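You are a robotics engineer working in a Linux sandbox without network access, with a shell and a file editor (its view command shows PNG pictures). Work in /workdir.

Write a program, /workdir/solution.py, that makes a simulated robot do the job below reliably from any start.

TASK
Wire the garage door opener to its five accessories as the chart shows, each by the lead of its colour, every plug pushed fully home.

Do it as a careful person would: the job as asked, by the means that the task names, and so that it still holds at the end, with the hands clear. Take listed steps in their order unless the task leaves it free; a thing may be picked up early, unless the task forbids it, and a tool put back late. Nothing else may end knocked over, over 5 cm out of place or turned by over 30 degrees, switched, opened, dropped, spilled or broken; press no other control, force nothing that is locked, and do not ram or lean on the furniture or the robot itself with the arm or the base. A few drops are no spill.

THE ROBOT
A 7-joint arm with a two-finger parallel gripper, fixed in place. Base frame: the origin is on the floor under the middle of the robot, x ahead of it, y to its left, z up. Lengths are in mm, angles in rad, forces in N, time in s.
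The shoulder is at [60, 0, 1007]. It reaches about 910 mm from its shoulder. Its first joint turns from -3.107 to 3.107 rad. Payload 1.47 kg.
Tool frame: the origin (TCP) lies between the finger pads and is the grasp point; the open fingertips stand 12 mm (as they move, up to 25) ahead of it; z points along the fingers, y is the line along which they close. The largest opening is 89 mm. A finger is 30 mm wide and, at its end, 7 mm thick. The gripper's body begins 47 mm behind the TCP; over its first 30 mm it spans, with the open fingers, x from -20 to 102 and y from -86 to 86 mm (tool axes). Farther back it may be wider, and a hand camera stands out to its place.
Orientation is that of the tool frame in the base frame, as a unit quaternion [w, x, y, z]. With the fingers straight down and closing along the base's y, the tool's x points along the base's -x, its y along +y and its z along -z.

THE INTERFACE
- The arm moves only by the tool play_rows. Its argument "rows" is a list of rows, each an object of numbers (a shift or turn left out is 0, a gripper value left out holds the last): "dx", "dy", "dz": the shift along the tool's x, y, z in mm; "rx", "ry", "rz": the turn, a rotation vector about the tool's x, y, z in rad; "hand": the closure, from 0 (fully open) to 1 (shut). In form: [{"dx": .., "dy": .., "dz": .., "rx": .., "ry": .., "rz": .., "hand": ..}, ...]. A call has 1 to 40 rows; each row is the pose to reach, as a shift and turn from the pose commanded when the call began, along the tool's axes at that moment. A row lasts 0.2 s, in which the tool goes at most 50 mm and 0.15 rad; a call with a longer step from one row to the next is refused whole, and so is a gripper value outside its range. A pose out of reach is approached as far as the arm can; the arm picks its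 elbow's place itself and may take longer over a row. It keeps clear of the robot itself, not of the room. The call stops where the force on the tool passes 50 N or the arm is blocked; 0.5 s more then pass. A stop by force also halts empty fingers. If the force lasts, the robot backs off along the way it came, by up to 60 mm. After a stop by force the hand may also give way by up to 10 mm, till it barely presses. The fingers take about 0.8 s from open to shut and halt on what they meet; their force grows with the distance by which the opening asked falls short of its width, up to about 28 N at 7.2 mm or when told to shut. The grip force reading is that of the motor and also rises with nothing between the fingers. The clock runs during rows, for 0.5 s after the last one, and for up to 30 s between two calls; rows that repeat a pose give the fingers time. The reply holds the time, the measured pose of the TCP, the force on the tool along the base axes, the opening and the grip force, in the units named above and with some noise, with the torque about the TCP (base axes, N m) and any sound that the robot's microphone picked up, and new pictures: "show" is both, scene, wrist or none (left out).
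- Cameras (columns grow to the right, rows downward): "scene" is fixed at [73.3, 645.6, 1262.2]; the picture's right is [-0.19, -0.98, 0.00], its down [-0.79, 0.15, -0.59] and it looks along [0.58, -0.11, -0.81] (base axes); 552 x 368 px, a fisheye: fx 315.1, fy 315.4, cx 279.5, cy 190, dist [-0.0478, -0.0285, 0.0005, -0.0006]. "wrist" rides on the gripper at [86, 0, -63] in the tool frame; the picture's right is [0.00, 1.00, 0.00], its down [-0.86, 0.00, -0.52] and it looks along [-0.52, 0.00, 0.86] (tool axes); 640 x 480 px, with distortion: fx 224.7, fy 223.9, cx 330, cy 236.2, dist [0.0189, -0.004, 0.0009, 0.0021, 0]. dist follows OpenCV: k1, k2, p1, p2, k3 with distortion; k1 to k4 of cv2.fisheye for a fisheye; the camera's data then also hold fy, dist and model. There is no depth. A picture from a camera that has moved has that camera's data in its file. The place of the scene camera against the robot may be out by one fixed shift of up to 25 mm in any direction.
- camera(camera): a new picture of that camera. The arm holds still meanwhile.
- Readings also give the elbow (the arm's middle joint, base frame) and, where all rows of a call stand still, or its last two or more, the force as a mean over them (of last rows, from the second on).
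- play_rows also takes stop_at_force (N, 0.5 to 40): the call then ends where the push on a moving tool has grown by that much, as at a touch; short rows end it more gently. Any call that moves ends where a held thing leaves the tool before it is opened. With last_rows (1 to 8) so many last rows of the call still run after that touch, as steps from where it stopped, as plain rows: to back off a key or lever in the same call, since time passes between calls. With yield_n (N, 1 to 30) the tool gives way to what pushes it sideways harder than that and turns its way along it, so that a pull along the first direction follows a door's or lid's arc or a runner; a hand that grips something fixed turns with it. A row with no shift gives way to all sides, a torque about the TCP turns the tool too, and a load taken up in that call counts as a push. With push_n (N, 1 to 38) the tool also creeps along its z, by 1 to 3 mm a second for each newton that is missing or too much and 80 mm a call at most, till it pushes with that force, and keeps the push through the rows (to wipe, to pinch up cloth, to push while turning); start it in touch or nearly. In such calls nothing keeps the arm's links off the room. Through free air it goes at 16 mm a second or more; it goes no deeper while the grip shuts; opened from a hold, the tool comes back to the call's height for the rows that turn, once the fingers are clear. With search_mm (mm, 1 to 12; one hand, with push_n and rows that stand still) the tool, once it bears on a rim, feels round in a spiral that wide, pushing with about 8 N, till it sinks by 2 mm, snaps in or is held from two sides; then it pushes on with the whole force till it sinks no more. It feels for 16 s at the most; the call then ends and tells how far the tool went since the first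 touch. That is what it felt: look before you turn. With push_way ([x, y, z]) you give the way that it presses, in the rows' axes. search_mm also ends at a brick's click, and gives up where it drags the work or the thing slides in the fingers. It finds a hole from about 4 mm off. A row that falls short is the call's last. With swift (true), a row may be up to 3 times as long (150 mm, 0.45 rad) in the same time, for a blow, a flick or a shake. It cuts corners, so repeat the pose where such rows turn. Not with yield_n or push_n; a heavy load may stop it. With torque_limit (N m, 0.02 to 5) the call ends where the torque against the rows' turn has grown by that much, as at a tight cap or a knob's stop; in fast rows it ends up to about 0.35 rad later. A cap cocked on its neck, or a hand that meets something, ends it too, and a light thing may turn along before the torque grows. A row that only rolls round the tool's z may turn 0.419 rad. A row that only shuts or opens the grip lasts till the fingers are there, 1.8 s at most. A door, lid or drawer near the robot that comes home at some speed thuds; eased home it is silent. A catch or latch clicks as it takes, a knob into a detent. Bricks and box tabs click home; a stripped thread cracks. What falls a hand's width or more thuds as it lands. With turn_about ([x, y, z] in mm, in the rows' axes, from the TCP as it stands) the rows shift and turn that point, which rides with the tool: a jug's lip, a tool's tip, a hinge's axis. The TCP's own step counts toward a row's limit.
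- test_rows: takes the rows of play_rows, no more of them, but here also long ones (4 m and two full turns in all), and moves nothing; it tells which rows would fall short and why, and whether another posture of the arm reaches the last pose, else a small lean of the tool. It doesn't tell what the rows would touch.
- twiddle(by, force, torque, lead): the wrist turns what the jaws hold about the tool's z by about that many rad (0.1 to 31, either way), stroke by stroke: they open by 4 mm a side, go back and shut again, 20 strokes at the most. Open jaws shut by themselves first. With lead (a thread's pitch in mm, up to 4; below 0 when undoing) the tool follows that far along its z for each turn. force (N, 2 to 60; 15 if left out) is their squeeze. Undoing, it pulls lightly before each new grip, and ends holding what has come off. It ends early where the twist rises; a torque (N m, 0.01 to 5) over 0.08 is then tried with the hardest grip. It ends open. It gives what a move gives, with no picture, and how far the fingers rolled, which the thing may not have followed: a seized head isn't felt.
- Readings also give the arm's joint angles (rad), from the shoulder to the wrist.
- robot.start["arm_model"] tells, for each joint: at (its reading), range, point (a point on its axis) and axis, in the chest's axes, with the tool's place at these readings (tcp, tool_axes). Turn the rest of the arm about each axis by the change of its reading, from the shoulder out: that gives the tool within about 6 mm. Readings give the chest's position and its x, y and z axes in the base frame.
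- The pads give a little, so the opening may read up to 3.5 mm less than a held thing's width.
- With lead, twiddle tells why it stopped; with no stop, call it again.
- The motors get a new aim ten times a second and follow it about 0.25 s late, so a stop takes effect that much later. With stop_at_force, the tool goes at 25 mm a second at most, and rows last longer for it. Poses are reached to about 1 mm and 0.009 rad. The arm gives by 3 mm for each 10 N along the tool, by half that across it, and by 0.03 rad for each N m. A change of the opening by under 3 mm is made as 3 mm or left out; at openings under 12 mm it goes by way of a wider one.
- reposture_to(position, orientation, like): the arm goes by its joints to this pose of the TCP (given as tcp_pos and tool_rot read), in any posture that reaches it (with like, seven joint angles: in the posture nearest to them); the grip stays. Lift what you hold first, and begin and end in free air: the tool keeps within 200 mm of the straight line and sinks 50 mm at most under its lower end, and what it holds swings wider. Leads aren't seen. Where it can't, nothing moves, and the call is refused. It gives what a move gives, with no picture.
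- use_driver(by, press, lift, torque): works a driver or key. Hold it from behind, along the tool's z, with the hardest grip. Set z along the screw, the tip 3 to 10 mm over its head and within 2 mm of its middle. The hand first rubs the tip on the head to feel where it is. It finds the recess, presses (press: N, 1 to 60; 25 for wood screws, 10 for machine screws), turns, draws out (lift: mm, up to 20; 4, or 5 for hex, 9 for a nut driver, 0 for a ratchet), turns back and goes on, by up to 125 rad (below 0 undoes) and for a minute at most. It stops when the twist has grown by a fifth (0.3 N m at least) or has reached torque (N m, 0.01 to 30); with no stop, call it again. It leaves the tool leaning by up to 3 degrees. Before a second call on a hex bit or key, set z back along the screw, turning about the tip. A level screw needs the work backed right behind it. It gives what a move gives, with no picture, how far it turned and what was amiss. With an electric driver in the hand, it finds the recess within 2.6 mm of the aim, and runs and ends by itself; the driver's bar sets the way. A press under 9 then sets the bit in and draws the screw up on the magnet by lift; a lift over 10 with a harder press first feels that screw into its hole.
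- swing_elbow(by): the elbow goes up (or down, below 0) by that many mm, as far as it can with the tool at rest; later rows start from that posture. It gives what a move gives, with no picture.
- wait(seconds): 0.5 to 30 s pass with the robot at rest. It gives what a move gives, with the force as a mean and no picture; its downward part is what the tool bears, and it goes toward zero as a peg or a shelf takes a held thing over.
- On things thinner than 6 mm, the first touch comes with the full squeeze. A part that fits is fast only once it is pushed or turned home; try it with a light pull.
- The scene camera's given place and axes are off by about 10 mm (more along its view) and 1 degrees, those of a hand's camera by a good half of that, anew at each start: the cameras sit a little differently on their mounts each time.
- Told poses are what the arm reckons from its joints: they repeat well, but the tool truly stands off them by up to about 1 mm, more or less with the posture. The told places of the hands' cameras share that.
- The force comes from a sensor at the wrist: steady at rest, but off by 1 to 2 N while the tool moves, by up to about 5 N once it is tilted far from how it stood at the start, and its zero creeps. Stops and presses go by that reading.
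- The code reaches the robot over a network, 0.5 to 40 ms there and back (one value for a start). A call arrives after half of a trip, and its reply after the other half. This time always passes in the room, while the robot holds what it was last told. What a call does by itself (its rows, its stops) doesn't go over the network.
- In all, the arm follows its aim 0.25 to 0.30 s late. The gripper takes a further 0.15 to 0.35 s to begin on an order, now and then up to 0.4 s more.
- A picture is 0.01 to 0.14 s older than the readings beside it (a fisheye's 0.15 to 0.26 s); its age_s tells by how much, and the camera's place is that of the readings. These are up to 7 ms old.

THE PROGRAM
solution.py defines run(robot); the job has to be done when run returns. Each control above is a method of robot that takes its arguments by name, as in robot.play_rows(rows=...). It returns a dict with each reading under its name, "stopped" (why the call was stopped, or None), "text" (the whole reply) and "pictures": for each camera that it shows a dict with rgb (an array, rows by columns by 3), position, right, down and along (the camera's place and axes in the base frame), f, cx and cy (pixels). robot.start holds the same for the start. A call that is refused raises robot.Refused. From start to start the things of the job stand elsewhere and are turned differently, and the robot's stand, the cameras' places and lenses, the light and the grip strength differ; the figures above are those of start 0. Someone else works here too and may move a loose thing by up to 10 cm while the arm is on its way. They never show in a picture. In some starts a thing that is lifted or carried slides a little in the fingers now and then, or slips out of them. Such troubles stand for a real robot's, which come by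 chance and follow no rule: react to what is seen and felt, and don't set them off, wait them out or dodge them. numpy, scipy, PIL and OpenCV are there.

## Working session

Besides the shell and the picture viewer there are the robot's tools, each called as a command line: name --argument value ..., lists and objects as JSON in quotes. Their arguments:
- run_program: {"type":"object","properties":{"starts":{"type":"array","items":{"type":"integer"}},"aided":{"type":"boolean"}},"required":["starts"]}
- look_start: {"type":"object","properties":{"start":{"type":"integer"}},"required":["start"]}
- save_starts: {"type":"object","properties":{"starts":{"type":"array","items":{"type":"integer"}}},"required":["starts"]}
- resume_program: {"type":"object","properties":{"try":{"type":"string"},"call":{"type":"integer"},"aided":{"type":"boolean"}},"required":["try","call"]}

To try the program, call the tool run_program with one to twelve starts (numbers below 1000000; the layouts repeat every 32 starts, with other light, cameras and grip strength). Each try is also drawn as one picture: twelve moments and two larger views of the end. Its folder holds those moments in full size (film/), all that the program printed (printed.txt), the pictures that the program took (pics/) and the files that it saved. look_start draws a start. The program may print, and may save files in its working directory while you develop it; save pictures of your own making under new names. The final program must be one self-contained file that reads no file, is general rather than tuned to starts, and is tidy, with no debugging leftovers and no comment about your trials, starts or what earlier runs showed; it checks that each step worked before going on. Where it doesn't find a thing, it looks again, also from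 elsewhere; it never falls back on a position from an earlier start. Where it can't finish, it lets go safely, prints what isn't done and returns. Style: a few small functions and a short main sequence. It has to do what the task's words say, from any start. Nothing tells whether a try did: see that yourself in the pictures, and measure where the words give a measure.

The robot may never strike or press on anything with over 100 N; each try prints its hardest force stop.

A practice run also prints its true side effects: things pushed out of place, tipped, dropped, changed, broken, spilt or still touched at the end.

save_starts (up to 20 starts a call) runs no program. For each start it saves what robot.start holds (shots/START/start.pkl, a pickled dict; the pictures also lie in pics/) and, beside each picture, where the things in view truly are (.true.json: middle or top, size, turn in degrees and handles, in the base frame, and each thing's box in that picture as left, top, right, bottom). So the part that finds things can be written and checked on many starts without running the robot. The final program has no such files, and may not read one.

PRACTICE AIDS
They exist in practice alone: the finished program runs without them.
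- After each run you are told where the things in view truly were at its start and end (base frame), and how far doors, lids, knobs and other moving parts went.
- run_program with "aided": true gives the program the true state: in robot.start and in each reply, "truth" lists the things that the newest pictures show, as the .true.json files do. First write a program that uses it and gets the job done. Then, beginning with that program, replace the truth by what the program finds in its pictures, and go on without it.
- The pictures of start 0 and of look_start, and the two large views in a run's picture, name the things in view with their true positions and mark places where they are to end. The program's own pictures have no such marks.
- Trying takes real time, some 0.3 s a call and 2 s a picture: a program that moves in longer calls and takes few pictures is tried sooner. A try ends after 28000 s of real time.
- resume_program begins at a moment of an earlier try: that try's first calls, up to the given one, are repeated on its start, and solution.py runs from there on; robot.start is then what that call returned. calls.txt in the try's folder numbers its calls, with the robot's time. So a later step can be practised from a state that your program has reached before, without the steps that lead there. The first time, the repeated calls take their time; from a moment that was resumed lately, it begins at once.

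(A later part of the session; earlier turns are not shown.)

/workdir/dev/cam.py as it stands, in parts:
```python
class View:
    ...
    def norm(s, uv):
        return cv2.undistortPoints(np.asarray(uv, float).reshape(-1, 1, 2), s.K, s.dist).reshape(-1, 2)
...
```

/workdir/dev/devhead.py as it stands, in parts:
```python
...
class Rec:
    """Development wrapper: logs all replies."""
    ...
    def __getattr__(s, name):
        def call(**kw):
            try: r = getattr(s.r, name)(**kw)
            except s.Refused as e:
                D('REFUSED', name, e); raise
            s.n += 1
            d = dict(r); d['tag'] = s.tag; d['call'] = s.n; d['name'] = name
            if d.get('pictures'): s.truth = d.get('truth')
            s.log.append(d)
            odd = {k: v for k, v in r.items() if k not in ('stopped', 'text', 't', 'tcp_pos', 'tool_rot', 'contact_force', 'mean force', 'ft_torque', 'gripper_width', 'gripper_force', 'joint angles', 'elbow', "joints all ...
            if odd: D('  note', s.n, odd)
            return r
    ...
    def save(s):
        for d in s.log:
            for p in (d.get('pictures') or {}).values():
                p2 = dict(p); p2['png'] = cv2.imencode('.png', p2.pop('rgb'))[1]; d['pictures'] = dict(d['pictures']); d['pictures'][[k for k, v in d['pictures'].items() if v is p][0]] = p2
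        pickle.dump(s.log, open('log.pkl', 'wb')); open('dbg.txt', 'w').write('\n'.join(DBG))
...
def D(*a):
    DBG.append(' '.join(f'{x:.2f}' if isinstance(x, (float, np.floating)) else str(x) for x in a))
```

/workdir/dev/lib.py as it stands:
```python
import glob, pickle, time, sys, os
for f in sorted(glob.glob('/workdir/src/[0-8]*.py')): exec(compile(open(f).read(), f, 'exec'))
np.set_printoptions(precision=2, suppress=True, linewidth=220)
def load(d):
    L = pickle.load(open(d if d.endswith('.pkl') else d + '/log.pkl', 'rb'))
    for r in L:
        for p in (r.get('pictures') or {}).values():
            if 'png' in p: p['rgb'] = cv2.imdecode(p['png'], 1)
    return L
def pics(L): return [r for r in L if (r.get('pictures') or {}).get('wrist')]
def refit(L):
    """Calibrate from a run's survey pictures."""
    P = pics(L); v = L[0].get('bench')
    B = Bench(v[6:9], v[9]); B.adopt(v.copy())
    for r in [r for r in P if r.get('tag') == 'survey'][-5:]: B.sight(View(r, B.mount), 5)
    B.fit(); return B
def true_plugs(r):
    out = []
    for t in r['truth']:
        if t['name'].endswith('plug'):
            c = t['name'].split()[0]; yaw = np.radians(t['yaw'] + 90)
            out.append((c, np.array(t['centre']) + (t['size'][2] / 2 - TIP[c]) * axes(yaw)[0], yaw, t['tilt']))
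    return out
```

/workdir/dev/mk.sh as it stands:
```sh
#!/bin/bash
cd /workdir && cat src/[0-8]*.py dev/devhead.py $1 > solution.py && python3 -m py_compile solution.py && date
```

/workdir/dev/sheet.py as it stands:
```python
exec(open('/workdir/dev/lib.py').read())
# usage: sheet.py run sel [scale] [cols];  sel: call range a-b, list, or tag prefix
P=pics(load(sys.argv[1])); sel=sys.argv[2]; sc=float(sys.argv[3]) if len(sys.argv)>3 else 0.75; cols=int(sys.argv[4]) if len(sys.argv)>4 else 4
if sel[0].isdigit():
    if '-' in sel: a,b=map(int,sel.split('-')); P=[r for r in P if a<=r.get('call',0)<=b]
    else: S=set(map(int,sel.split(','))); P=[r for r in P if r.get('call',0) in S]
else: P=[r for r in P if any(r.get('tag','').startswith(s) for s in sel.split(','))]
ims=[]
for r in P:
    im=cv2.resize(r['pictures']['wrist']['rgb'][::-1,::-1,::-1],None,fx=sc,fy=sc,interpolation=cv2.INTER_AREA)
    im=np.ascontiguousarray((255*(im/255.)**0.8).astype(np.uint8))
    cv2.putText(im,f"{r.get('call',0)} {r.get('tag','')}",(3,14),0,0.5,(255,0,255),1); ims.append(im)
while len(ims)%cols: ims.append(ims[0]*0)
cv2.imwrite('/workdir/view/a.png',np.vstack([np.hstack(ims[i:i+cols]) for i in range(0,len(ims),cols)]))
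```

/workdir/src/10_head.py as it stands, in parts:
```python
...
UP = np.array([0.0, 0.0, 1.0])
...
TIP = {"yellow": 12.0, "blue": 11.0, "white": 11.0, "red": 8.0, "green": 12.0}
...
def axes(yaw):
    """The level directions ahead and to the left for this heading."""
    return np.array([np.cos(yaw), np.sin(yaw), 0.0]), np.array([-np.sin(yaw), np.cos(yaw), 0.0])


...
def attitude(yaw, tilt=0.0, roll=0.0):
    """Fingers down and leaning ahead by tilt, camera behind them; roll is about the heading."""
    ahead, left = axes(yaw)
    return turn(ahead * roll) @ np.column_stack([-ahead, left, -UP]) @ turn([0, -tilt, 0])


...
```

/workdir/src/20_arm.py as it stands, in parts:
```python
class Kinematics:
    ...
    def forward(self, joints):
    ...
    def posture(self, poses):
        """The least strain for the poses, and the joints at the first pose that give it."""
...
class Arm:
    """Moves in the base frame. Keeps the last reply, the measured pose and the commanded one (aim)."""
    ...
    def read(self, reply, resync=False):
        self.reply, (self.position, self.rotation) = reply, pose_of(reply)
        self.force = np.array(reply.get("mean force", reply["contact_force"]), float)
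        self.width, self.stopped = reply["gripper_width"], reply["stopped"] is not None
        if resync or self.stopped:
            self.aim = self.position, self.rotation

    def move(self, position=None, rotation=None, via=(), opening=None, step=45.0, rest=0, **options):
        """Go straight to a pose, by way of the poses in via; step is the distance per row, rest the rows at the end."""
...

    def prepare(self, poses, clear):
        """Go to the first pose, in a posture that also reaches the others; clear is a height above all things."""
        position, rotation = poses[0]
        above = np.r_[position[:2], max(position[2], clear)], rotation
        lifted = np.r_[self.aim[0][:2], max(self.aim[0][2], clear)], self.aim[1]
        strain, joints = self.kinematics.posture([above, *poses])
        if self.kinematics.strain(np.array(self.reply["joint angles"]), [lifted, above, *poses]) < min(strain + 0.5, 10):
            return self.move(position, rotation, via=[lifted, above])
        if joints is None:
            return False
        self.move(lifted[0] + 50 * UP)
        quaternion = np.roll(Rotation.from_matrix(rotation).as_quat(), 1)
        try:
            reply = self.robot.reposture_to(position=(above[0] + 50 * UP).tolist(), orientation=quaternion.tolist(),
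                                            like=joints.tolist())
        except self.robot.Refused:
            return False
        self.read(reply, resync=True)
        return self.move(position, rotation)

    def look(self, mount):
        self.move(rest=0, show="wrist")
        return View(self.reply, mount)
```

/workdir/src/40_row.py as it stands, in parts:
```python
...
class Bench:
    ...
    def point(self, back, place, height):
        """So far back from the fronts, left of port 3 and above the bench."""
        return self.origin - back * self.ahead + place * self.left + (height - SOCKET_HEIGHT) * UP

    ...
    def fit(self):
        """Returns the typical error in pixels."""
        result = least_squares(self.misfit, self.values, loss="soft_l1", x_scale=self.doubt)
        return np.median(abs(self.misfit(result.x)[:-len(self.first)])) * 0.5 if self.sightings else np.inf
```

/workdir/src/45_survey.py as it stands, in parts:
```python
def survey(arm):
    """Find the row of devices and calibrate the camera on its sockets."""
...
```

```bash
cd /workdir; cat dev/e3.py; cat shots/3/*wrist*.true.json | head -c 6000
```

```text
TILT = 0.26
def tplugs(rb, c):
    return [(np.array(t['centre']) + (t['size'][2] / 2 - TIP[c]) * axes(np.radians(t['yaw'] + 90))[0], np.radians(t['yaw'] + 90), t['tilt']) for t in rb.truth if t['name'] == c + ' plug']
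def run(robot):
    rb = Rec(robot)
    try: main(rb)
    finally: rb.save()
def main(rb):
    arm = Arm(rb); rb.tag = 'survey'
    B = survey(arm); D('bench', B.mount[:3], B.mount[3:] * 1000, B.origin, np.degrees(B.yaw), B.values[15:], B.fit(), len(B.sightings))
    rb.log[0]['bench'] = B.values
    clear = B.level + 150
    for c in ('yellow', 'white', 'blue', 'red', 'green'):
        free = sorted(CHART[c], key=lambda n: -SOCKETS[n][0]); mid = np.mean([SOCKETS[n][0] for n in free])
        while free:
            rb.tag = 'over ' + c
            arm.prepare([(B.point(130, mid, 240), attitude(B.yaw - 0.2, 0))], clear); arm.look(B.mount)
            P = sorted([p for p in tplugs(rb, c) if p[0][2] < 775], key=lambda p: -p[0] @ B.left)
            if len(P) != len(free): D('mismatch', c, P); break
            (front, yaw, tl), name = min(zip(P, free), key=lambda z: np.linalg.norm(z[0][0] - B.sockets[z[1]])); free.remove(name)
            d = axes(yaw)[0]
            best = None
            for tilt, roll in ((0.26, 0), (0.26, 0.3), (0.35, 0), (0.35, 0.3)):
                if roll and c in ('blue', 'white'): continue
                R = attitude(yaw, tilt); g = np.r_[front[:2] - 29 * d[:2], B.level + 29]
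                off = R.T @ (np.r_[front[:2], B.level + 7.5] - g); R2 = attitude(B.yaw, tilt, roll)
                poses = [(g + 90 * UP + 50 * d, attitude(yaw, 0)), (g + 40 * UP, R), (g, R), (g + 50 * UP, R), (B.sockets[name] - 50 * B.ahead - R2 @ off, R2), (B.sockets[name] + 6 * B.ahead - R2 @ off, R2)]
                s = arm.kinematics.posture(poses)[0] + 3 * (tilt - 0.26) * 5 + 2 * roll
                if best is None or s < best[0]: best = s, tilt, roll, poses, R, R2, g
            s, tilt, roll, poses, R, R2, g = best
            back = (B.origin - poses[0][0]) @ B.ahead
            if back < 70: poses[0] = poses[0][0] - (70 - back) * B.ahead, poses[0][1]
            D('==', c, name, 'plug', (B.origin - front) @ B.ahead, (front - B.origin) @ B.left, np.degrees(wrap(yaw - B.yaw)), tl, 'strain', s, tilt, roll, 'call', rb.n)
            rb.tag = 'close ' + c
            ok = arm.prepare(poses, clear); arm.look(B.mount)
            rb.tag = 'hover ' + c
            arm.move(*poses[1], opening=32); arm.look(B.mount)
            arm.move(g + 6 * UP, step=20)
            arm.move(g - 5 * UP, step=1.5, stop_at_force=3); zt = arm.position[2]
            arm.move(arm.position + 1.0 * UP, rest=0); rb.tag = 'grip ' + c
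            arm.move(opening=0, rest=1, show='wrist')
            f2 = min(tplugs(rb, c), key=lambda p: np.linalg.norm(p[0] - front))
            off = arm.rotation.T @ (np.r_[f2[0][:2], zt - 28.0 * 0 - (25 * np.cos(tilt) + 15 * np.sin(tilt)) + 7.5] - arm.position); off[1] = 0
            D('  touch', zt, 'width', arm.width, arm.reply['gripper_force'], 'off', off, 'q', arm.reply['joint angles'])
            S = B.sockets[name].copy()
            arm.move(S - 42 * B.ahead - R2 @ off, R2, via=[(arm.position + 55 * UP, R), (S - 55 * B.ahead + 10 * UP - R2 @ off, R2)], step=25)
            rb.tag = 'standoff ' + c + ' ' + name
            v = arm.look(B.mount); h = find_hole(v, name, S, B.yaw, 4)
            F = lambda: np.array([B.ahead, B.left, UP]) @ arm.force
            rel = lambda: np.array([B.ahead, B.left, UP]) @ (arm.position + arm.rotation @ off - S)
            D('  hole', None if h is None else np.array([B.left, UP]) @ (h - S), 'F', F(), 'q', arm.reply['joint angles'])
            if h is not None: S = h
            arm.settle(S - (TIP[c] + 3) * B.ahead - R2 @ off, R2); F0 = F(); D('  pre', rel(), F0)
            p0 = arm.aim[0]; prof = []
            for k in range(1, 18):
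                arm.move(p0 + (1 + 1.5 * k) * B.ahead, rest=2)
                prof.append(f'{rel()[0]:.1f}:{F0[0] - F()[0]:.0f}')
                if F0[0] - F()[0] > 32 or arm.stopped: break
            rb.tag = 'pushed ' + c + ' ' + name
            arm.look(B.mount)
            tp = lambda: (lambda p: (np.array([B.ahead, B.left, UP]) @ (p[0] - B.sockets[name]), round(np.degrees(wrap(p[1] - B.yaw))), p[2]))(min(tplugs(rb, c), key=lambda p: np.linalg.norm(p[0] - S)))
            D('  prof', ' '.join(prof), 'rel', rel(), 'F', F(), 'true', tp())
            arm.move(arm.aim[0] - (F0[0] - F()[0]) * 0.14 * B.ahead, rest=2); D('  relax', rel(), F())
            arm.move(opening=28, rest=1)
            rb.tag = 'after ' + c + ' ' + name
            arm.move(arm.aim[0] - 60 * R2[:, 2], step=20); arm.look(B.mount); D('  after', tp())
    rb.tag = 'final'
    for u in (-250, 0, 250):
        arm.prepare([(B.point(80, u, 190), attitude(B.yaw - 0.2, 0))], clear); arm.move(opening=88); arm.look(B.mount)cat: 'shots/3/*wrist*.true.json': No such file or directory
```

```bash
cd /workdir; ls shots/3 shots/3/*; python3 -c "
import json,glob
f=glob.glob('shots/3/**/*wrist*true.json',recursive=True)[0]
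print(open(f).read()[:5000])"; cat runs/006_start3/dbg.txt | head -120
```

```text
shots/3/start.pkl

shots/3:
pics
start.pkl

shots/3/pics:
000_scene.json
000_scene.png
000_scene.true.json
000_wrist.json
000_wrist.png
000_wrist.true.json
{"time_s": 0.0, "things": [{"name": "yellow lead", "centre": [483.0, 534.0, 743.0], "corners": [[564.0, 512.0, 747.0], [479.0, 592.0, 742.0], [420.0, 552.0, 742.0], [536.0, 468.0, 747.0]], "top_z": 747.0, "box": [491, 170, 561, 232]}, {"name": "yellow plug", "centre": [556.0, 455.0, 747.0], "size": [15.0, 15.0, 52.0], "yaw": -123.0, "tilt": 90, "foot_top_z": [740.0, 755.0], "box": [473, 220, 492, 237]}, {"name": "yellow plug", "centre": [584.0, 498.0, 747.0], "size": [15.0, 15.0, 52.0], "yaw": -123.0, "tilt": 90, "foot_top_z": [740.0, 755.0], "box": [486, 230, 506, 246]}, {"name": "blue lead", "centre": [480.0, 158.0, 745.0], "corners": [[564.0, 170.0, 747.0], [541.0, 217.0, 747.0], [435.0, 197.0, 742.0], [433.0, 112.0, 747.0]], "top_z": 747.0, "box": [333, 172, 384, 232]}, {"name": "blue plug", "centre": [562.0, 228.0, 747.0], "size": [15.0, 15.0, 51.0], "yaw": -62.0, "tilt": 90, "foot_top_z": [740.0, 755.0], "box": [380, 222, 392, 240]}, {"name": "blue plug", "centre": [585.0, 181.0, 747.0], "size": [15.0, 15.0, 51.0], "yaw": -63.0, "tilt": 90, "foot_top_z": [740.0, 755.0], "box": [361, 231, 371, 248]}, {"name": "white lead", "centre": [457.0, 289.0, 743.0], "corners": [[541.0, 293.0, 747.0], [523.0, 342.0, 747.0], [414.0, 327.0, 742.0], [403.0, 252.0, 742.0]], "top_z": 747.0, "box": [391, 158, 447, 224]}, {"name": "white plug", "centre": [563.0, 302.0, 747.0], "size": [15.0, 15.0, 51.0], "yaw": -69.0, "tilt": 90, "foot_top_z": [740.0, 755.0], "box": [411, 223, 420, 241]}, {"name": "white plug", "centre": [545.0, 350.0, 747.0], "size":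 [15.0, 15.0, 51.0], "yaw": -69.0, "tilt": 90, "foot_top_z": [740.0, 755.0], "box": [433, 216, 443, 235]}, {"name": "red lead", "centre": [471.0, 90.0, 743.0], "corners": [[551.0, 64.0, 747.0], [451.0, 149.0, 742.0], [410.0, 81.0, 742.0], [520.0, 22.0, 747.0]], "top_z": 747.0, "box": [300, 166, 357, 227]}, {"name": "red plug", "centre": [569.0, 51.0, 747.0], "size": [15.0, 15.0, 48.0], "yaw": -126.0, "tilt": 90, "foot_top_z": [740.0, 755.0], "box": [308, 226, 319, 240]}, {"name": "red plug", "centre": [538.0, 9.0, 747.0], "size": [15.0, 15.0, 48.0], "yaw": -126.0, "tilt": 90, "foot_top_z": [740.0, 755.0], "box": [290, 215, 301, 230]}, {"name": "green lead", "centre": [453.0, -150.0, 743.0], "corners": [[535.0, -129.0, 747.0], [407.0, -107.0, 742.0], [403.0, -188.0, 742.0], [532.0, -181.0, 747.0]], "top_z": 747.0, "box": [191, 157, 246, 221]}, {"name": "green plug", "centre": [558.0, -130.0, 747.0], "size": [15.0, 15.0, 52.0], "yaw": -93.0, "tilt": 90, "foot_top_z": [740.0, 755.0], "box": [233, 220, 242, 239]}, {"name": "green plug", "centre": [556.0, -182.0, 747.0], "size": [15.0, 15.0, 52.0], "yaw": -93.0, "tilt": 90, "foot_top_z": [740.0, 755.0], "box": [211, 219, 222, 238]}]}
bench [ 0.65 -2.58 -7.75] [-3.43 -0.25 -0.5 ] [632.49 198.95 789.29] -0.12 [ 299.94  199.74 -189.69 -286.35 -376.96] 0.07 23
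== yellow beam sender plug 37.33 291.35 -32.88 90 strain 100.00 0.26 0 call 16
  touch 767.40 width 14.70 27.80 off [-24.55   0.    28.59] q [0.892, 1.161, -0.08, 0.834, -0.201, 1.121, -1.625]
  hole [-0.47 -0.25] F [ 0.06 -0.02  0.1 ] q [0.801, 0.869, 0.051, 1.269, -0.311, 0.848, -2.121]
  pre [-15.03  -0.21   0.28] [ 0.  -0.1  0.1]
  note 44 {'heard': 'snap'}
  prof -12.2:-0 -11.1:-0 -9.1:1 -8.1:2 -7.5:3 -6.7:5 -4.9:4 -3.9:5 -3.1:8 -2.6:10 -2.1:13 -1.8:14 -1.2:16 1.4:15 2.8:15 2.8:19 2.8:21 rel [ 2.85  0.87 -0.03] F [-21.3   -7.81   6.99] true (array([2.9 , 1.11, 0.71]), 0, 90)
  relax [ 2.89  0.88 -0.07] [-14.56  -4.48   5.4 ]
  after (array([2.9 , 1.11, 0.71]), 0, 90)
== yellow port 1 plug 64.35 250.77 -12.88 90 strain 0.13 0.26 0 call 53
  touch 767.50 width 15.30 27.40 off [-21.47   0.    28.03] q [0.822, 0.812, -0.01, 1.484, -0.321, 0.74, -1.874]
  hole [-0.25  0.03] F [0.19 0.04 0.02] q [0.487, 0.449, 0.061, 1.995, -0.335, 0.497, -2.32]
  pre [-15.43  -0.73   0.36] [ 0.1  0.1 -0.1]
  note 80 {'heard': 'snap'}
  prof -13.2:-0 -12.0:-0 -10.1:-0 -8.9:1 -7.6:1 -6.7:3 -6.1:3 -4.1:3 -2.9:5 -2.4:6 -1.7:8 -0.8:10 0.0:11 1.8:11 3.2:11 3.2:14 3.2:19 rel [ 3.24  0.61 -0.4 ] F [-18.96  -2.71   6.88] true (array([3.33, 1.06, 0.71]), 0, 90)
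  relax [ 3.23  0.51 -0.39] [-11.19  -0.26   3.69]
  after (array([3.33, 1.06, 0.71]), 0, 90)
== white wall control plug 74.27 156.10 21.12 90 strain 0.40 0.26 0 call 90
  touch 767.60 width 14.70 27.90 off [-23.49   0.    28.07] q [0.255, 0.585, 0.384, 1.983, -0.653, 0.429, -2.386]
  hole [ 0.2  -0.18] F [0.36 0.   0.04] q [0.428, 0.663, 0.34, 1.669, -0.588, 0.712, -2.035]
  pre [-13.87  -0.22   0.44] [ 0.4 -0.2  0.1]
  note 120 {'heard': 'snap'}
  prof -11.6:0 -10.3:0 -8.4:0 -7.3:1 -7.2:3 -5.9:5 -5.7:6 -3.4:6 -2.9:8 -2.8:10 -2.3:11 -1.8:13 -1.9:18 -0.5:17 2.8:18 3.4:17 3.4:20 rel [3.39 0.82 0.56] F [-19.47  -7.12   7.95] true (array([3.61, 1.31, 0.71]), 0, 90)
  relax [3.39 0.77 0.46] [-13.73  -4.18   5.03]
  after (array([3.61, 1.31, 0.71]), 0, 90)
== white port 3 plug 53.51 101.93 -11.88 90 strain 0.13 0.26 0 call 131
  touch 767.40 width 15.30 27.60 off [-24.44   0.    28.62] q [0.684, 0.55, -0.096, 1.963, -0.297, 0.475, -2.065]
  hole None F [ 5.19 43.42 -5.33] q [0.419, 0.339, 0.026, 2.173, -0.23, 0.37, -2.546]
  note 142 {'stops so far': '1, the hardest at 57 N', 'stopped in row 3': 'the force on the tool passed its limit at 57 N (the readings are from after the stop); the commanded pose is now the measured one'}
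  note 143 {'stops so far': '1, the hardest at 57 N'}
  note 144 {'stops so far': '2, the hardest at 57 N', 'stopped in row 2': 'the force on the tool passed its limit at 56 N (the readings are from after the stop); the commanded pose is now the measured one'}
  pre [-21.96  37.32   3.55] [ 0.58 12.3  -1.  ]
  note 145 {'stops so far': '2, the hardest at 57 N'}
  note 146 {'stops so far': '2, the hardest at 57 N'}
  note 147 {'stops so far': '3, the hardest at 58 N', 'stopped in row 2': 'the force on the tool passed its limit at 58 N (the readings are from after the stop); the commanded pose is now the measured one'}
  note 148 {'stops so far': '3, the hardest at 58 N'}
  prof -19.8:-0 -16.1:2 -16.3:-1 rel [-17.19  39.34   4.14] F [ 0.97 11.92 -0.87] true (array([-24.12,  39.27,  -0.29]), 5, 170)
  note 149 {'stops so far': '3, the hardest at 58 N'}
  relax [-17.29  39.34   4.14] [ 1.05 11.79 -0.96]
  note 150 {'stops so far': '3, the hardest at 58 N'}
  note 151 {'stops so far': '3, the hardest at 58 N'}
  note 152 {'stops so far': '3, the hardest at 58 N'}
  after (array([-50.58,  63.59, -40.29]), -26, 95)
  note 153 {'stops so far': '3, the hardest at 58 N'}
  note 154 {'stops so far': '3, the hardest at 58 N'}
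== blue port 2 plug 47.58 13.95 16.12 90 strain 0.82 0.26 0 call 154
  note 155 {'stops so far': '3, the hardest at 58 N'}
  note 156 {'stops so far': '3, the hardest at 58 N'}
  note 157 {'stops so far': '3, the hardest at 58 N'}
  note 158 {'stops so far': '3, the hardest at 58 N'}
  note 159 {'stops so far': '3, the hardest at 58 N'}
  note 160 {'stops so far': '3, the hardest at 58 N'}
  note 161 {'stops so far': '3, the hardest at 58 N'}
  note 162 {'stops so far': '3, the hardest at 58 N'}
  note 163 {'stops so far': '3, the hardest at 58 N'}
  note 164 {'stops so far': '3, the hardest at 58 N'}
  touch 771.10 width 15.30 27.90 off [-22.41   0.    28.54] q [-0.342, 0.564, 0.707, 2.147, -0.934, 0.431, -2.344]
  note 165 {'stops so far': '3, the hardest at 58 N'}
  note 166 {'stops so far': '3, the hardest at 58 N'}
  hole [-0.06  0.02] F [ 0.27 -0.33  0.39] q [-0.222, 0.51, 0.724, 2.058, -0.826, 0.59, -2.07]
  note 167 {'stops so far': '3, the hardest at 58 N'}
  note 168 {'stops so far': '3, the hardest at 58 N'}
  note 169 {'stops so far': '3, the hardest at 58 N'}
  pre [-14.1   -0.38   0.32] [ 0.4 -0.2  0.3]
  note 170 {'stops so far': '3, the hardest at 58 N'}
  note 171 {'stops so far': '3, the hardest at 58 N'}
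  note 172 {'stops so far': '3, the hardest at 58 N'}
  note 173 {'stops so far': '3, the hardest at 58 N'}
  note 174 {'stops so far': '3, the hardest at 58 N'}
  note 175 {'stops so far': '3, the hardest at 58 N'}
  note 176 {'stops so far': '3, the hardest at 58 N'}
  note 177 {'stops so far': '3, the hardest at 58 N'}
  note 178 {'stops so far': '3, the hardest at 58 N'}
  note 179 {'stops so far': '3, the hardest at 58 N'}
  note 180 {'stops so far': '3, the hardest at 58 N'}
  note 181 {'stops so far': '3, the hardest at 58 N'}
  note 182 {'stops so far': '3, the hardest at 58 N'}
  note 183 {'stops so far': '3, the hardest at 58 N'}
  note 184 {'stops so far': '3, the hardest at 58 N'}
  note 185 {'stops so far': '3, the hardest at 58 N'}
  note 186 {'stops so far': '3, the hardest at 58 N'}
  note 187 {'stops so far': '3, the hardest at 58 N'}
  prof -11.8:0 -10.5:0 -8.6:1 -8.6:3 -8.5:7 -8.5:10 -8.5:12 -8.4:17 -8.3:20 -8.3:23 -8.2:26 -0.5:18 -0.4:15 -0.4:19 0.2:22 0.4:24 0.4:27 rel [0.51 0.75 0.89] F [-26.17  -6.27  12.57] true (array([-2.08,  1.04, -0.29]), 0, 93)
  note 188 {'stops so far': '3, the hardest at 58 N'}
  relax [0.5  0.65 0.8 ] [-18.93  -4.55   9.87]
  note 189 {'stops so far': '3, the hardest at 58 N'}
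  note 190 {'stops so far': '3, the hardest at 58 N'}
  note 191 {'stops so far': '3, the hardest at 58 N'}
  after (array([-2.08,  1.04, -0.29]), 0, 92)
  note 192 {'stops so far': '3, the hardest at 58 N'}
  note 193 {'stops so far': '3, the hardest at 58 N'}
  note 194 {'stops so far': '3, the hardest at 58 N'}
  note 195 {'stops so far': '3, the hardest at 58 N'}
== blue entry keypad plug 30.98 -15.25 3.12 90 strain 0.81 0.26 0 call 195
  note 196 {'stops so far': '3, the hardest at 58 N'}
  note 197 {'stops so far': '3, the hardest at 58 N'}
  note 198 {'stops so far': '3, the hardest at 58 N'}
  note 199 {'stops so far': '3, the hardest at 58 N'}
  note 200 {'stops so far': '3, the hardest at 58 N'}
  note 201 {'stops so far': '3, the hardest at 58 N'}
  note 202 {'stops so far': '3, the hardest at 58 N'}
  note 203 {'stops so far': '3, the hardest at 58 N'}
  note 204 {'stops so far': '3, the hardest at 58 N'}
  note 205 {'stops so far': '3, the hardest at 58 N'}
  touch 767.40 width 15.30 27.90 off [-22.41   0.    28.41] q [-0.279, 0.555, 0.614, 2.112, -0.906, 0.449, -2.162]
  note 206 {'stops so far': '3, the hardest at 58 N'}
  note 207 {'stops so far': '3, the hardest at 58 N'}
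  hole [-0.16 -0.04] F [0.38 0.17 0.07] q [-0.785, 0.333, 0.761, 2.325, -0.616, 0.365, -2.667]
  note 208 {'stops so far': '3, the hardest at 58 N'}
  note 209 {'stops so far': '3, the hardest at 58 N'}
  note 210 {'stops so far': '3, the hardest at 58 N'}
  pre [-14.68   0.01   0.34] [ 0.2 -0.1  0.1]
  note 211 {'stops so far': '3, the hardest at 58 N'}
  note 212 {'stops so far': '3, the hardest at 58 N'}
  note 213 {'stops so far': '3, the hardest at 58 N'}
  note 214 {'stops so far': '3, the hardest at 58 N'}
  note 215 {'stops so far': '3, the hardest at 58 N'}
  note 216 {'stops so far': '3, the hardest at 58 N'}
  note 217 {'stops so far': '3, the hardest at 58 N'}
  note 218 {'stops so far': '3, the hardest at 58 N'}
```

```bash
cd /workdir; python3 dev/sheet.py runs/006_start3 over 0.75 4; ls runs/006_start3 runs/006_start3/film
```

```text
runs/006_start3:
calls.txt
dbg.txt
film
film.png
log.pkl
pics
printed.txt
solution.py

runs/006_start3/film:
00_0s.png
01_26s.png
02_49s.png
03_78s.png
04_100s.png
05_124s.png
06_154s.png
07_192s.png
08_238s.png
09_315s.png
10_393s.png
11_465s.png
```

View /workdir/view/a.png

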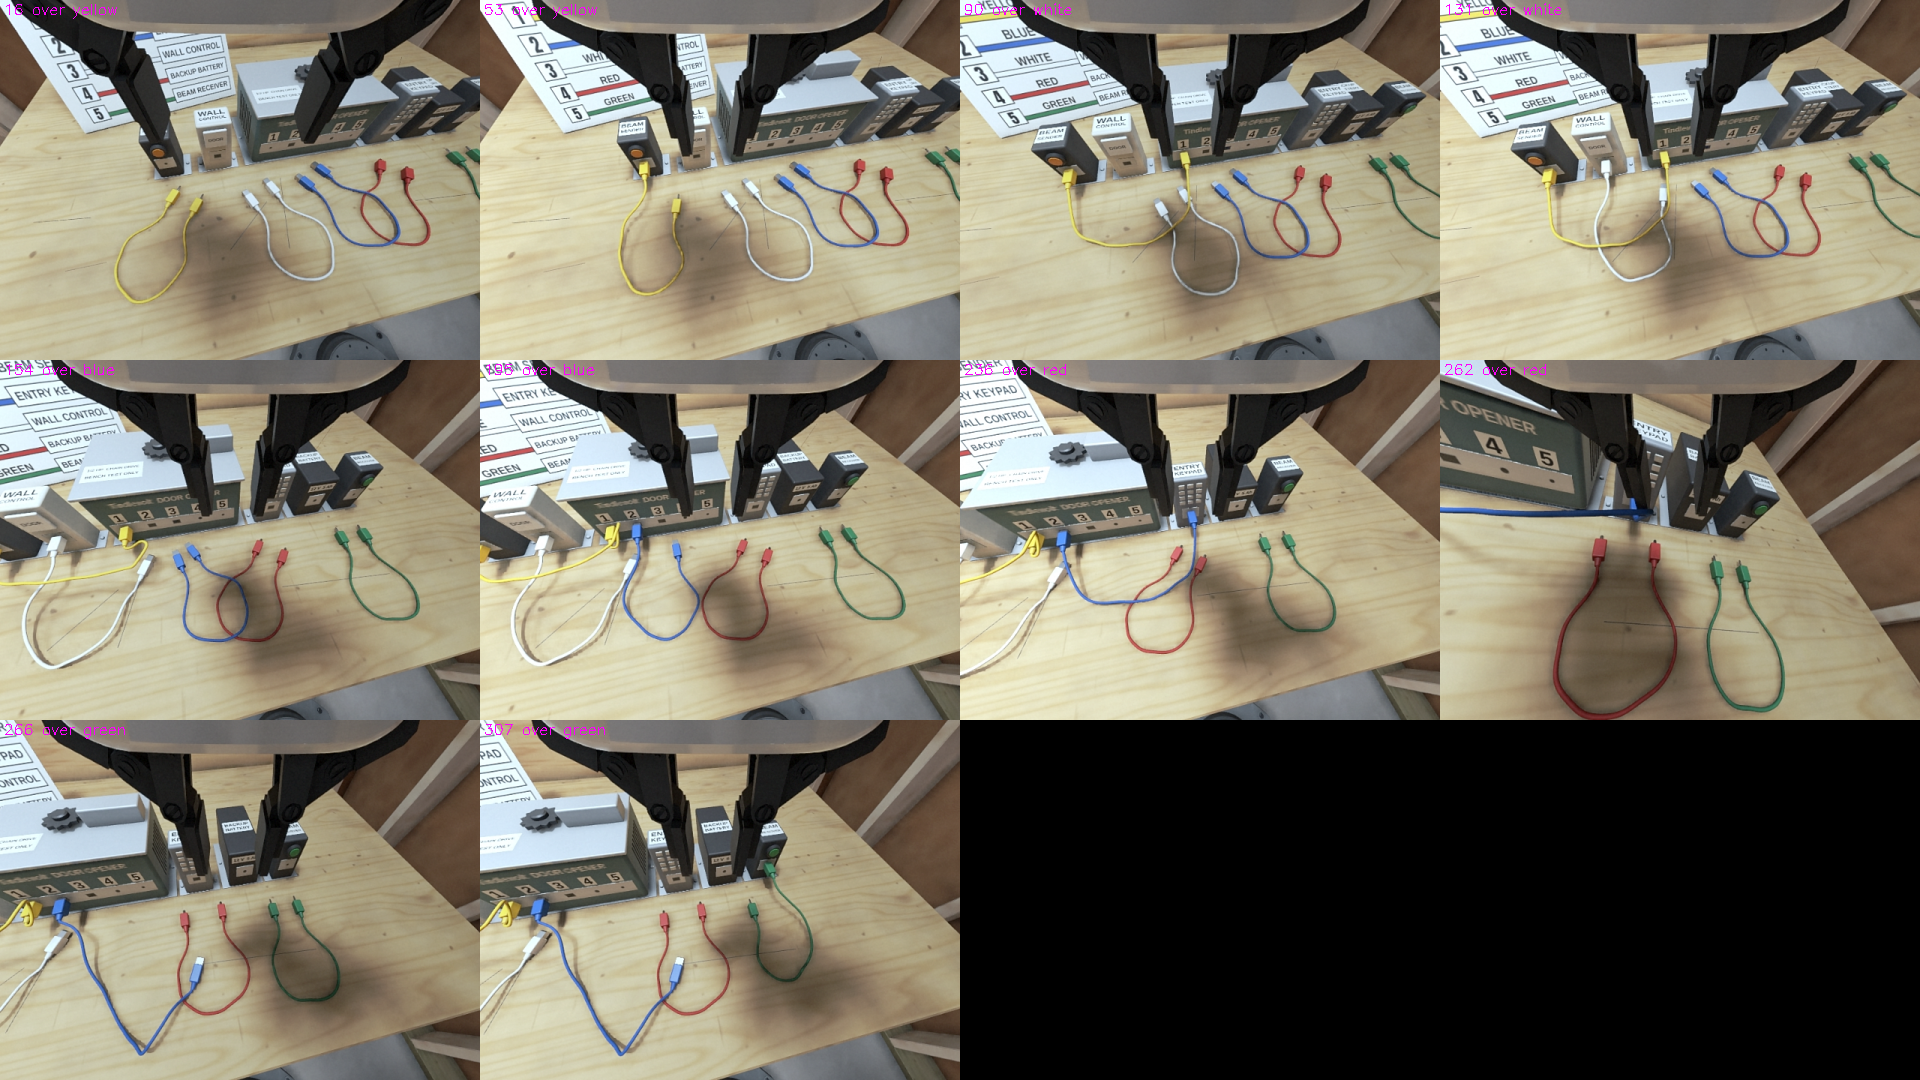

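```bash
cd /workdir; grep -v "stops so far': '[0-9]*, the hardest at [0-9]* N'}$" runs/006_start3/dbg.txt | sed -n 55,90p | cut -c1-330; echo; grep -v "stops so far': '[0-9]*, the hardest at [0-9]* N'}$" runs/006_start10/dbg.txt | grep -v "^  pre\|relax" | cut -c1-260
python3 - <<'E'
exec(open('/workdir/dev/lib.py').read())
L=load('runs/006_start3'); r=pics(L)[3]
print({k:v for k,v in r.items() if k not in('pictures','truth','text')}); print({k:v for k,v in r['pictures']['wrist'].items() if k not in('rgb','png')})
print([t for t in r['truth'] if 'plug' not in t['name'] and 'lead' not in t['name']])
print(L[0]['arm_model'])
E
```

```text
  note 250 {'stops so far': '6, the hardest at 59 N', 'stopped in row 3': 'the force on the tool passed its limit at 58 N (the readings are from after the stop); the commanded pose is now the measured one'}
  note 251 {'stops so far': '7, the hardest at 59 N', 'stopped in row 3': 'the force on the tool passed its limit at 58 N (the readings are from after the stop); the commanded pose is now the measured one'}
  pre [-14.48  59.79  -2.38] [ 0.47 16.3  -1.3 ]
  note 253 {'stops so far': '8, the hardest at 59 N', 'stopped in row 3': 'the force on the tool passed its limit at 58 N (the readings are from after the stop); the commanded pose is now the measured one'}
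  prof -11.6:-0 -13.5:-0 rel [-12.28  61.23  -0.34] F [ 1.02 18.59 -1.56] true (array([-41.04,  58.76, -42.29]), -2, 90)
  relax [-12.28  61.23  -0.34] [ 1.04 18.53 -1.63]
  after (array([-41.04,  58.76, -42.29]), -2, 90)
  note 259 {'stops so far': '9, the hardest at 65 N', 'stopped in row 2': 'the force on the tool passed its limit at 65 N (the readings are from after the stop); the commanded pose is now the measured one'}
  note 261 {'stops so far': '11, the hardest at 78 N', 'stopped in row 3': 'the force on the tool passed its limit at 78 N (the readings are from after the stop); the commanded pose is now the measured one'}
mismatch red [(array([585.99,  46.56, 747.  ]), np.float64(0.03490658503988659), 90), (array([590.99, -28.56, 747.  ]), np.float64(-0.03490658503988659), 90)]
  note 263 {'stops so far': '12, the hardest at 82 N', 'stopped in row 2': 'the force on the tool passed its limit at 82 N (the readings are from after the stop); the commanded pose is now the measured one'}
== green beam receiver plug 61.74 -381.81 -2.88 90 strain 0.44 0.26 0 call 266
  touch 767.60 width 15.30 27.80 off [-22.85   0.    28.06] q [-0.075, 0.398, -0.258, 2.26, 0.574, 0.293, 2.36]
  hole [-1.01  0.23] F [ 0.16 -0.08  0.17] q [-0.023, 0.332, -0.321, 2.211, 0.489, 0.401, 2.402]
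  pre [-14.68   0.25   0.23] [0.2 0.  0.1]
  prof -11.8:0 -10.5:0 -9.1:0 -7.9:0 -6.2:1 -5.3:2 -4.2:3 -3.1:3 -1.7:4 -0.7:6 -0.2:7 0.5:9 1.6:9 3.3:9 4.6:10 4.6:14 4.6:16 rel [4.63 0.43 0.01] F [-15.74   4.68   6.07] true (array([4.27, 0.02, 0.71]), 0, 90)
  relax [4.63 0.48 0.01] [-11.18   2.91   4.08]
  after (array([4.27, 0.02, 0.71]), 0, 90)
== green port 5 plug 59.84 -329.80 -2.88 90 strain 1.20 0.26 0 call 307
  touch 767.60 width 14.70 27.60 off [-23.22   0.    28.59] q [0.759, 0.644, -0.997, 2.246, 1.243, 0.564, 2.03]
  hole [-0.3   0.47] F [0.25 0.08 0.37] q [1.389, 0.653, -1.152, 2.227, 1.018, 0.581, 2.684]
  pre [-14.86   0.26  -0.53] [0.3 0.1 0.3]
  prof -12.2:0 -10.6:-0 -9.3:0 -7.8:1 -7.3:1 -6.3:3 -5.2:6 -4.1:6 -2.5:5 -2.1:8 -1.7:10 -0.9:13 -0.5:16 0.1:17 0.5:20 3.4:16 4.3:17 rel [ 4.28  0.6  -0.29] F [-16.64   1.87   6.55] true (array([3.69, 1.05, 0.71]), 0, 89)
  relax [ 4.32  0.6  -0.34] [-10.9    1.83   4.05]
  after (array([3.69, 1.05, 0.71]), 0, 90)

bench [3.44 1.92 7.6 ] [ -1.35   3.63 -11.84] [341.35 482.22 789.61] 45.01 [ 299.98  199.92 -189.98 -286.94 -378.02] 0.05 24
== yellow beam sender plug 88.24 325.18 4.99 90 strain 0.14 0.26 0 call 18
  touch 767.90 width 15.20 27.80 off [-22.46   0.    27.9 ] q [1.435, 0.703, 0.255, 1.712, -0.59, 0.63, -1.932]
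  hole [-0.17 -0.07] F [ 0.29 -0.18 -0.09] q [1.36, 0.672, 0.276, 1.632, -0.541, 0.742, -1.988]
  note 45 {'heard': 'snap'}
  prof -12.9:0 -11.6:0 -9.7:0 -8.5:0 -7.3:1 -7.2:2 -5.6:4 -4.4:4 -3.2:4 -2.4:6 -1.9:8 -1.4:10 -1.2:11 -0.2:14 1.9:12 3.6:12 4.0:13 rel [4.04 0.75 0.47] F [-12.55  -3.43   5.43] true (array([3.02, 0.63, 0.39]), 0, 90)
  after (array([3.02, 0.63, 0.39]), 0, 90)
== yellow port 1 plug 83.32 273.80 5.99 90 strain 0.20 0.26 0 call 53
  touch 768.10 width 14.80 28.00 off [-23.2    0.    28.29] q [1.361, 0.6, 0.237, 1.89, -0.609, 0.534, -1.981]
  hole [-0.12 -0.03] F [0.49 0.18 0.07] q [0.979, 0.312, 0.274, 2.227, -0.478, 0.419, -2.279]
  note 81 {'heard': 'snap'}
  prof -13.0:0 -10.8:-0 -9.8:-0 -8.3:1 -7.8:2 -6.7:3 -4.9:3 -4.0:3 -2.6:5 -2.2:6 -1.8:8 -1.0:10 0.5:10 1.2:10 3.1:10 3.3:13 3.3:16 rel [3.3  0.6  0.29] F [-15.65  -0.12   6.25] true (array([3.71, 0.61, 0.39]), 0, 90)
  after (array([3.71, 0.61, 0.39]), 0, 90)
== white wall control plug 123.85 191.64 31.99 90 strain 0.87 0.26 0 call 90
  touch 772.00 width 15.20 27.60 off [-23.27   0.    28.5 ] q [0.73, 0.463, 0.682, 2.272, -0.897, 0.358, -2.334]
  hole [-0.15 -0.  ] F [-0.07  0.03  0.22] q [0.881, 0.55, 0.616, 1.943, -0.784, 0.663, -1.922]
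  prof -12.6:-0 -10.2:0 -9.3:0 -9.2:4 -9.4:5 -9.4:8 -9.4:11 -9.3:14 -9.3:16 -9.2:18 -9.2:22 -9.1:23 -1.1:32 rel [-0.61  1.67 -4.15] F [-31.    -6.18   2.91] true (array([-9.92,  0.99, -6.61]), 0, 86)
  after (array([-15.69,   0.64, -42.61]), -7, 90)
mismatch white [(array([188.43, 612.93, 747.  ]), np.float64(0.6632251157578453), 90), (array([188.56, 521.25, 747.  ]), np.float64(0.5235987755982988), 90)]
== blue port 2 plug 87.81 72.47 36.99 90 strain 3.09 0.26 0 call 129
REFUSED reposture_to it found no way there; nothing moved
  touch 767.70 width 14.80 28.10 off [-22.59   0.    28.29] q [3.054, -0.838, -1.922, 2.33, -1.36, 0.654, -2.471]
  hole [-0.16 -0.11] F [0.38 0.01 0.06] q [3.061, -0.922, -1.754, 2.204, -1.384, 0.99, -1.843]
  note 142 {'out of reach, approached as far as the arm can': 'row 1 (row 1: joint 1 at its end (1 is at the shoulder); short by 4.0 mm and 0.017 rad)'}
  note 154 {'out of reach, approached as far as the arm can': 'row 1 (row 1: joint 1 at its end (1 is at the shoulder); short by 14.0 mm and 0.0 rad)'}
  note 155 {'out of reach, approached as far as the arm can': 'row 1 (row 1: joint 1 at its end (1 is at the shoulder); short by 15.0 mm and 0.0 rad)'}
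  note 156 {'out of reach, approached as far as the arm can': 'row 1 (row 1: joint 1 at its end (1 is at the shoulder); short by 17.0 mm and 0.0 rad)'}
  prof -11.0:0 -10.1:0 -9.7:2 -9.7:7 -9.7:8 -9.7:11 -9.7:15 -9.6:16 -9.6:19 -9.6:24 -9.6:25 -9.6:28 -9.5:30 -9.4:32 rel [-9.42 -4.25  0.4 ] F [-31.95   2.51   3.66] true (array([-9.24, -4.85,  0.39]), -1, 89)
  after (array([-13.51, -13.49, -38.61]), 4, 76)
mismatch blue [(array([278.77, 464.39, 747.  ]), np.float64(1.4486232791552935), 90), (array([309.51, 494.94, 751.  ]), np.float64(0.8552113334772214), 76)]
== red port 4 plug 87.65 -51.09 -1.01 90 strain 1.08 0.26 0 call 169
  touch 769.90 width 14.80 28.20 off [-22.91   0.    28.51] q [0.176, 0.278, 0.716, 2.522, -0.948, 0.246, -2.159]
  hole [ 0.08 -0.07] F [ 0.1   0.42 -0.19] q [0.07, 0.284, 0.88, 2.4, -0.73, 0.375, -2.363]
  note 197 {'heard': 'snap'}
  prof -9.0:0 -6.8:0 -6.1:0 -5.1:3 -5.1:5 -5.1:10 -5.1:14 -5.1:18 -5.1:21 -5.0:24 -4.8:26 -4.5:27 10.0:24 10.0:28 10.1:32 10.1:37 rel [10.11  0.83 -1.82] F [-36.33  -4.55  15.52] true (array([ 3.57,  0.55, -0.61]), 0, 92)
  after (array([ 2.86,  1.25, -0.61]), 0, 93)
== red backup battery plug 88.40 -103.54 -4.01 90 strain 1.60 0.26 0 call 209
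  touch 767.80 width 15.20 27.80 off [-23.52   0.    28.17] q [2.135, 0.468, -1.072, 2.522, 1.15, 0.325, 2.491]
  hole [0.11 0.04] F [ 0.4   0.6  -0.19] q [1.545, 0.445, -1.054, 2.309, 0.976, 0.539, 2.105]
  note 237 {'heard': 'snap'}
  prof -8.1:-0 -6.8:-0 -5.1:1 -4.9:3 -4.2:5 -3.3:7 -3.1:9 -2.4:11 -1.9:14 -1.3:16 -0.8:19 -0.3:21 3.3:18 3.5:19 3.6:22 3.7:26 3.7:28 rel [ 3.74  0.35 -0.39] F [-27.75   7.2   11.97] true (array([3.54, 0.66, 0.39]), 0, 90)
  after (array([3.54, 0.66, 0.39]), 0, 90)
== green beam receiver plug 103.17 -325.48 -19.01 90 strain 1.36 0.26 0 call 248
  touch 767.80 width 15.20 27.70 off [-21.44   0.    28.19] q [1.567, 0.527, -1.066, 2.442, 1.269, 0.429, 2.135]
  hole [ 0.02 -0.24] F [ 0.59  0.25 -0.14] q [1.267, 0.562, -1.009, 2.15, 1.028, 0.677, 1.915]
  note 280 {'heard': 'snap'}
  prof -12.5:-0 -11.5:-0 -9.5:2 -7.4:1 -7.3:2 -6.8:3 -6.1:6 -3.8:6 -3.1:6 -2.7:8 -2.3:11 -1.8:13 -1.7:14 -0.8:17 -0.3:19 -0.3:21 3.8:18 rel [3.82 0.41 0.12] F [-18.35   7.94   8.57] true (array([3.65, 0.76, 0.39]), 1, 89)
  after (array([3.65, 0.76, 0.39]), 1, 90)
== green port 5 plug 81.60 -266.93 34.99 90 strain 0.81 0.26 0.30 call 287
  touch 767.90 width 14.80 28.10 off [-22.94   0.    28.19] q [0.374, 0.274, 0.068, 2.396, 0.553, 0.374, 1.672]
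  hole None F [-0.2   0.06  0.25] q [0.634, 0.173, 0.215, 2.426, 0.756, 0.353, 2.552]
  note 317 {'heard': 'snap'}
  prof -12.4:-0 -10.7:0 -9.8:0 -8.9:3 -9.0:5 -9.0:9 -8.9:12 -9.0:17 -8.9:19 -8.9:22 -0.1:9 -0.1:9 0.3:11 1.2:13 2.9:12 4.1:12 4.6:15 rel [ 4.6   0.88 -0.43] F [-15.73  -0.33   6.97] true (array([3.69, 1.  , 0.39]), 0, 90)
  after (array([3.69, 1.  , 0.39]), 0, 90)
{'stopped': None, 't': 15.9, 'tcp_pos': [532.0, 431.3, 867.7], 'tool_rot': [0.074, 0.097, 0.992, -0.007], 'contact_force': [0.0, 0.0, 0.1], 'mean force': [0.01, -0.02, 0.19], 'ft_torque': [0.0, 0.02, 0.0], 'gripper_width': 88.8, 'gripper_force': 0.1, 'joint angles': [0.564, 0.625, 0.279, 1.503, -0.349, 0.976, -1.972], 'elbow': [231.8, 126.0, 1215.1], "joints allow a turn about the tool's z of": [5.585, -1.222], 'chest position': [0.0, -0.2, 1006.9], 'chest axes': [[1.0, 0.0, 0.0], [0.0, 1.0, 0.0], [0.0, 0.0, 1.0]], 'tag': 'survey', 'call': 10, 'name': 'play_rows'}
{'position': array([438.9, 448.8, 916.5]), 'right': array([ 0.19,  0.98, -0.  ]), 'down': array([ 0.75, -0.15,  0.64]), 'along': array([ 0.63, -0.12, -0.77]), 'f': 224.7, 'cx': 330.0, 'cy': 236.2, 'fy': 223.9, 'dist': array([ 0.02, -0.  ,  0.  ,  0.  ,  0.  ]), 'model': 'radial', 'age_s': 0.081}
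[{'name': 'wiring chart', 'centre': [952.0, 530.0, 873.0], 'size': [420.0, 193.0, 265.0], 'yaw': -76.0, 'tilt': 0, 'foot_top_z': [740.0, 1005.0]}]
{'at': [1.42454, -0.68085, -0.69237, 1.90084, -0.42324, 1.78024, -2.38185], 'range': [[-3.05433, 3.05433], [-2.02458, 2.05949], [-3.05433, 3.05433], [-0.05236, 3.15905], [-3.05433, 3.05433], [-1.65806, 3.10669], [-3.05433, 3.05433]], 'point': [[60.0, 0.0, 0.0], [60.0, 0.0, 0.0], [33.1, -182.5, 227.7], [70.8, -156.3, 253.1], [325.2, 41.2, 393.0], [325.2, 41.2, 393.0], [380.3, 93.5, 295.9]], 'axis': [[0.0, 0.0, 1.0], [-0.9893, 0.1458, 0.0], [-0.0918, -0.6228, 0.777], [-0.6892, 0.603, 0.4019], [0.7097, 0.6735, 0.2066], [-0.6883, 0.7254, 0.0001], [-0.0009, -0.0008, -1.0]], 'slides': [False, False, False, False, False, False, False], 'tcp': [380.1, 93.3, 146.1], 'tool_axes': [[-1.0, 0.0005, 0.0009], [0.0005, 1.0, -0.0008], [-0.0009, -0.0008, -1.0]]}
```

```bash
cd /workdir; python3 - <<'E'
import re
s=open('src/20_arm.py').read()
a=s.index("    def prepare(self"); b=s.index("    def look(self")
s=s[:a]+'''    def prepare(self, poses, clear):
        """Go to the first pose, in a posture that also reaches the others; clear is a height above all things."""
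        position, rotation = poses[0]
        above = np.r_[position[:2], max(position[2], clear)], rotation
        lifted = np.r_[self.aim[0][:2], max(self.aim[0][2], clear)], self.aim[1]
        strain, joints = self.kinematics.posture([above, *poses])
        if self.kinematics.strain(self.joints, [lifted, above, *poses]) < min(strain + 0.5, 10):
            return self.move(position, rotation, via=[lifted, above])
        if strain >= 10:
            return False
        self.move(*lifted)
        return self.reposture(*above, joints) and self.move(position, rotation)

    def reposture(self, position, rotation, joints, splits=2):
        """Change to these joints; where the robot finds no way, go there in halves."""
        quaternion = np.roll(Rotation.from_matrix(rotation).as_quat(), 1)
        try:
            self.read(self.robot.reposture_to(position=position.tolist(), orientation=quaternion.tolist(),
                                              like=joints.tolist()), resync=True)
            return not self.stopped
        except self.robot.Refused:
            middle, spot = (self.joints + joints) / 2, (self.position + position) / 2 + 40 * UP
            return bool(splits) and self.reposture(spot, self.kinematics.forward(middle)[1], middle, splits - 1) \\
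                and self.reposture(position, rotation, joints, splits - 1)

'''+s[b:]
s=s.replace('''        self.width, self.stopped = reply["gripper_width"], reply["stopped"] is not None
''','''        self.joints, self.width = np.array(reply["joint angles"]), reply["gripper_width"]
        self.stopped = reply["stopped"] is not None
''')
open('src/20_arm.py','w').write(s)
s=open('dev/devhead.py').read()
s=s.replace("'pictures', 'stops so far')","'pictures', 'stops so far')")
open('dev/devhead.py','w').write(s)
E
cat > dev/e4.py <<'E'
def tplugs(rb, c):
    return [(np.array(t['centre']) + (t['size'][2] / 2 - TIP[c] - 16.3) * axes(np.radians(t['yaw'] + 90))[0], np.radians(t['yaw'] + 90), t['tilt']) for t in rb.truth if t['name'] == c + ' plug']
def run(robot):
    rb = Rec(robot)
    try: main(rb)
    finally: rb.save()
def main(rb):
    arm = Arm(rb); rb.tag = 'survey'
    B = survey(arm); D('bench', B.mount[:3], B.mount[3:] * 1000, B.origin, np.degrees(B.yaw), B.values[15:], B.fit(), len(B.sightings))
    rb.log[0]['bench'] = B.values
    clear = B.level + 170
    arm.move(opening=24)
    for c, u in (('green', -300), ('red', -140), ('blue', 10), ('white', 125), ('yellow', 270)):
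        rb.tag = 'over ' + c
        p = B.point(60, u, 220); r = p[:2] - [60, 0]; p[:2] = [60, 0] + r * min(1, 600 / np.linalg.norm(r))
        ok = arm.prepare([(p, attitude(B.yaw, -0.15))], clear); arm.look(B.mount); D(c, 'over', ok, arm.joints)
        for m, yaw, tl in tplugs(rb, c):
            rb.tag = 'close ' + c
            g = np.r_[m[:2] - 13 * axes(yaw)[0][:2], B.level + 129]
            ok = arm.prepare([(g, attitude(yaw, 0.26))], B.level + 129); arm.look(B.mount); D('  close', ok, arm.joints)
E
bash dev/mk.sh dev/e4.py
```

```text
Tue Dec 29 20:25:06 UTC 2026
```

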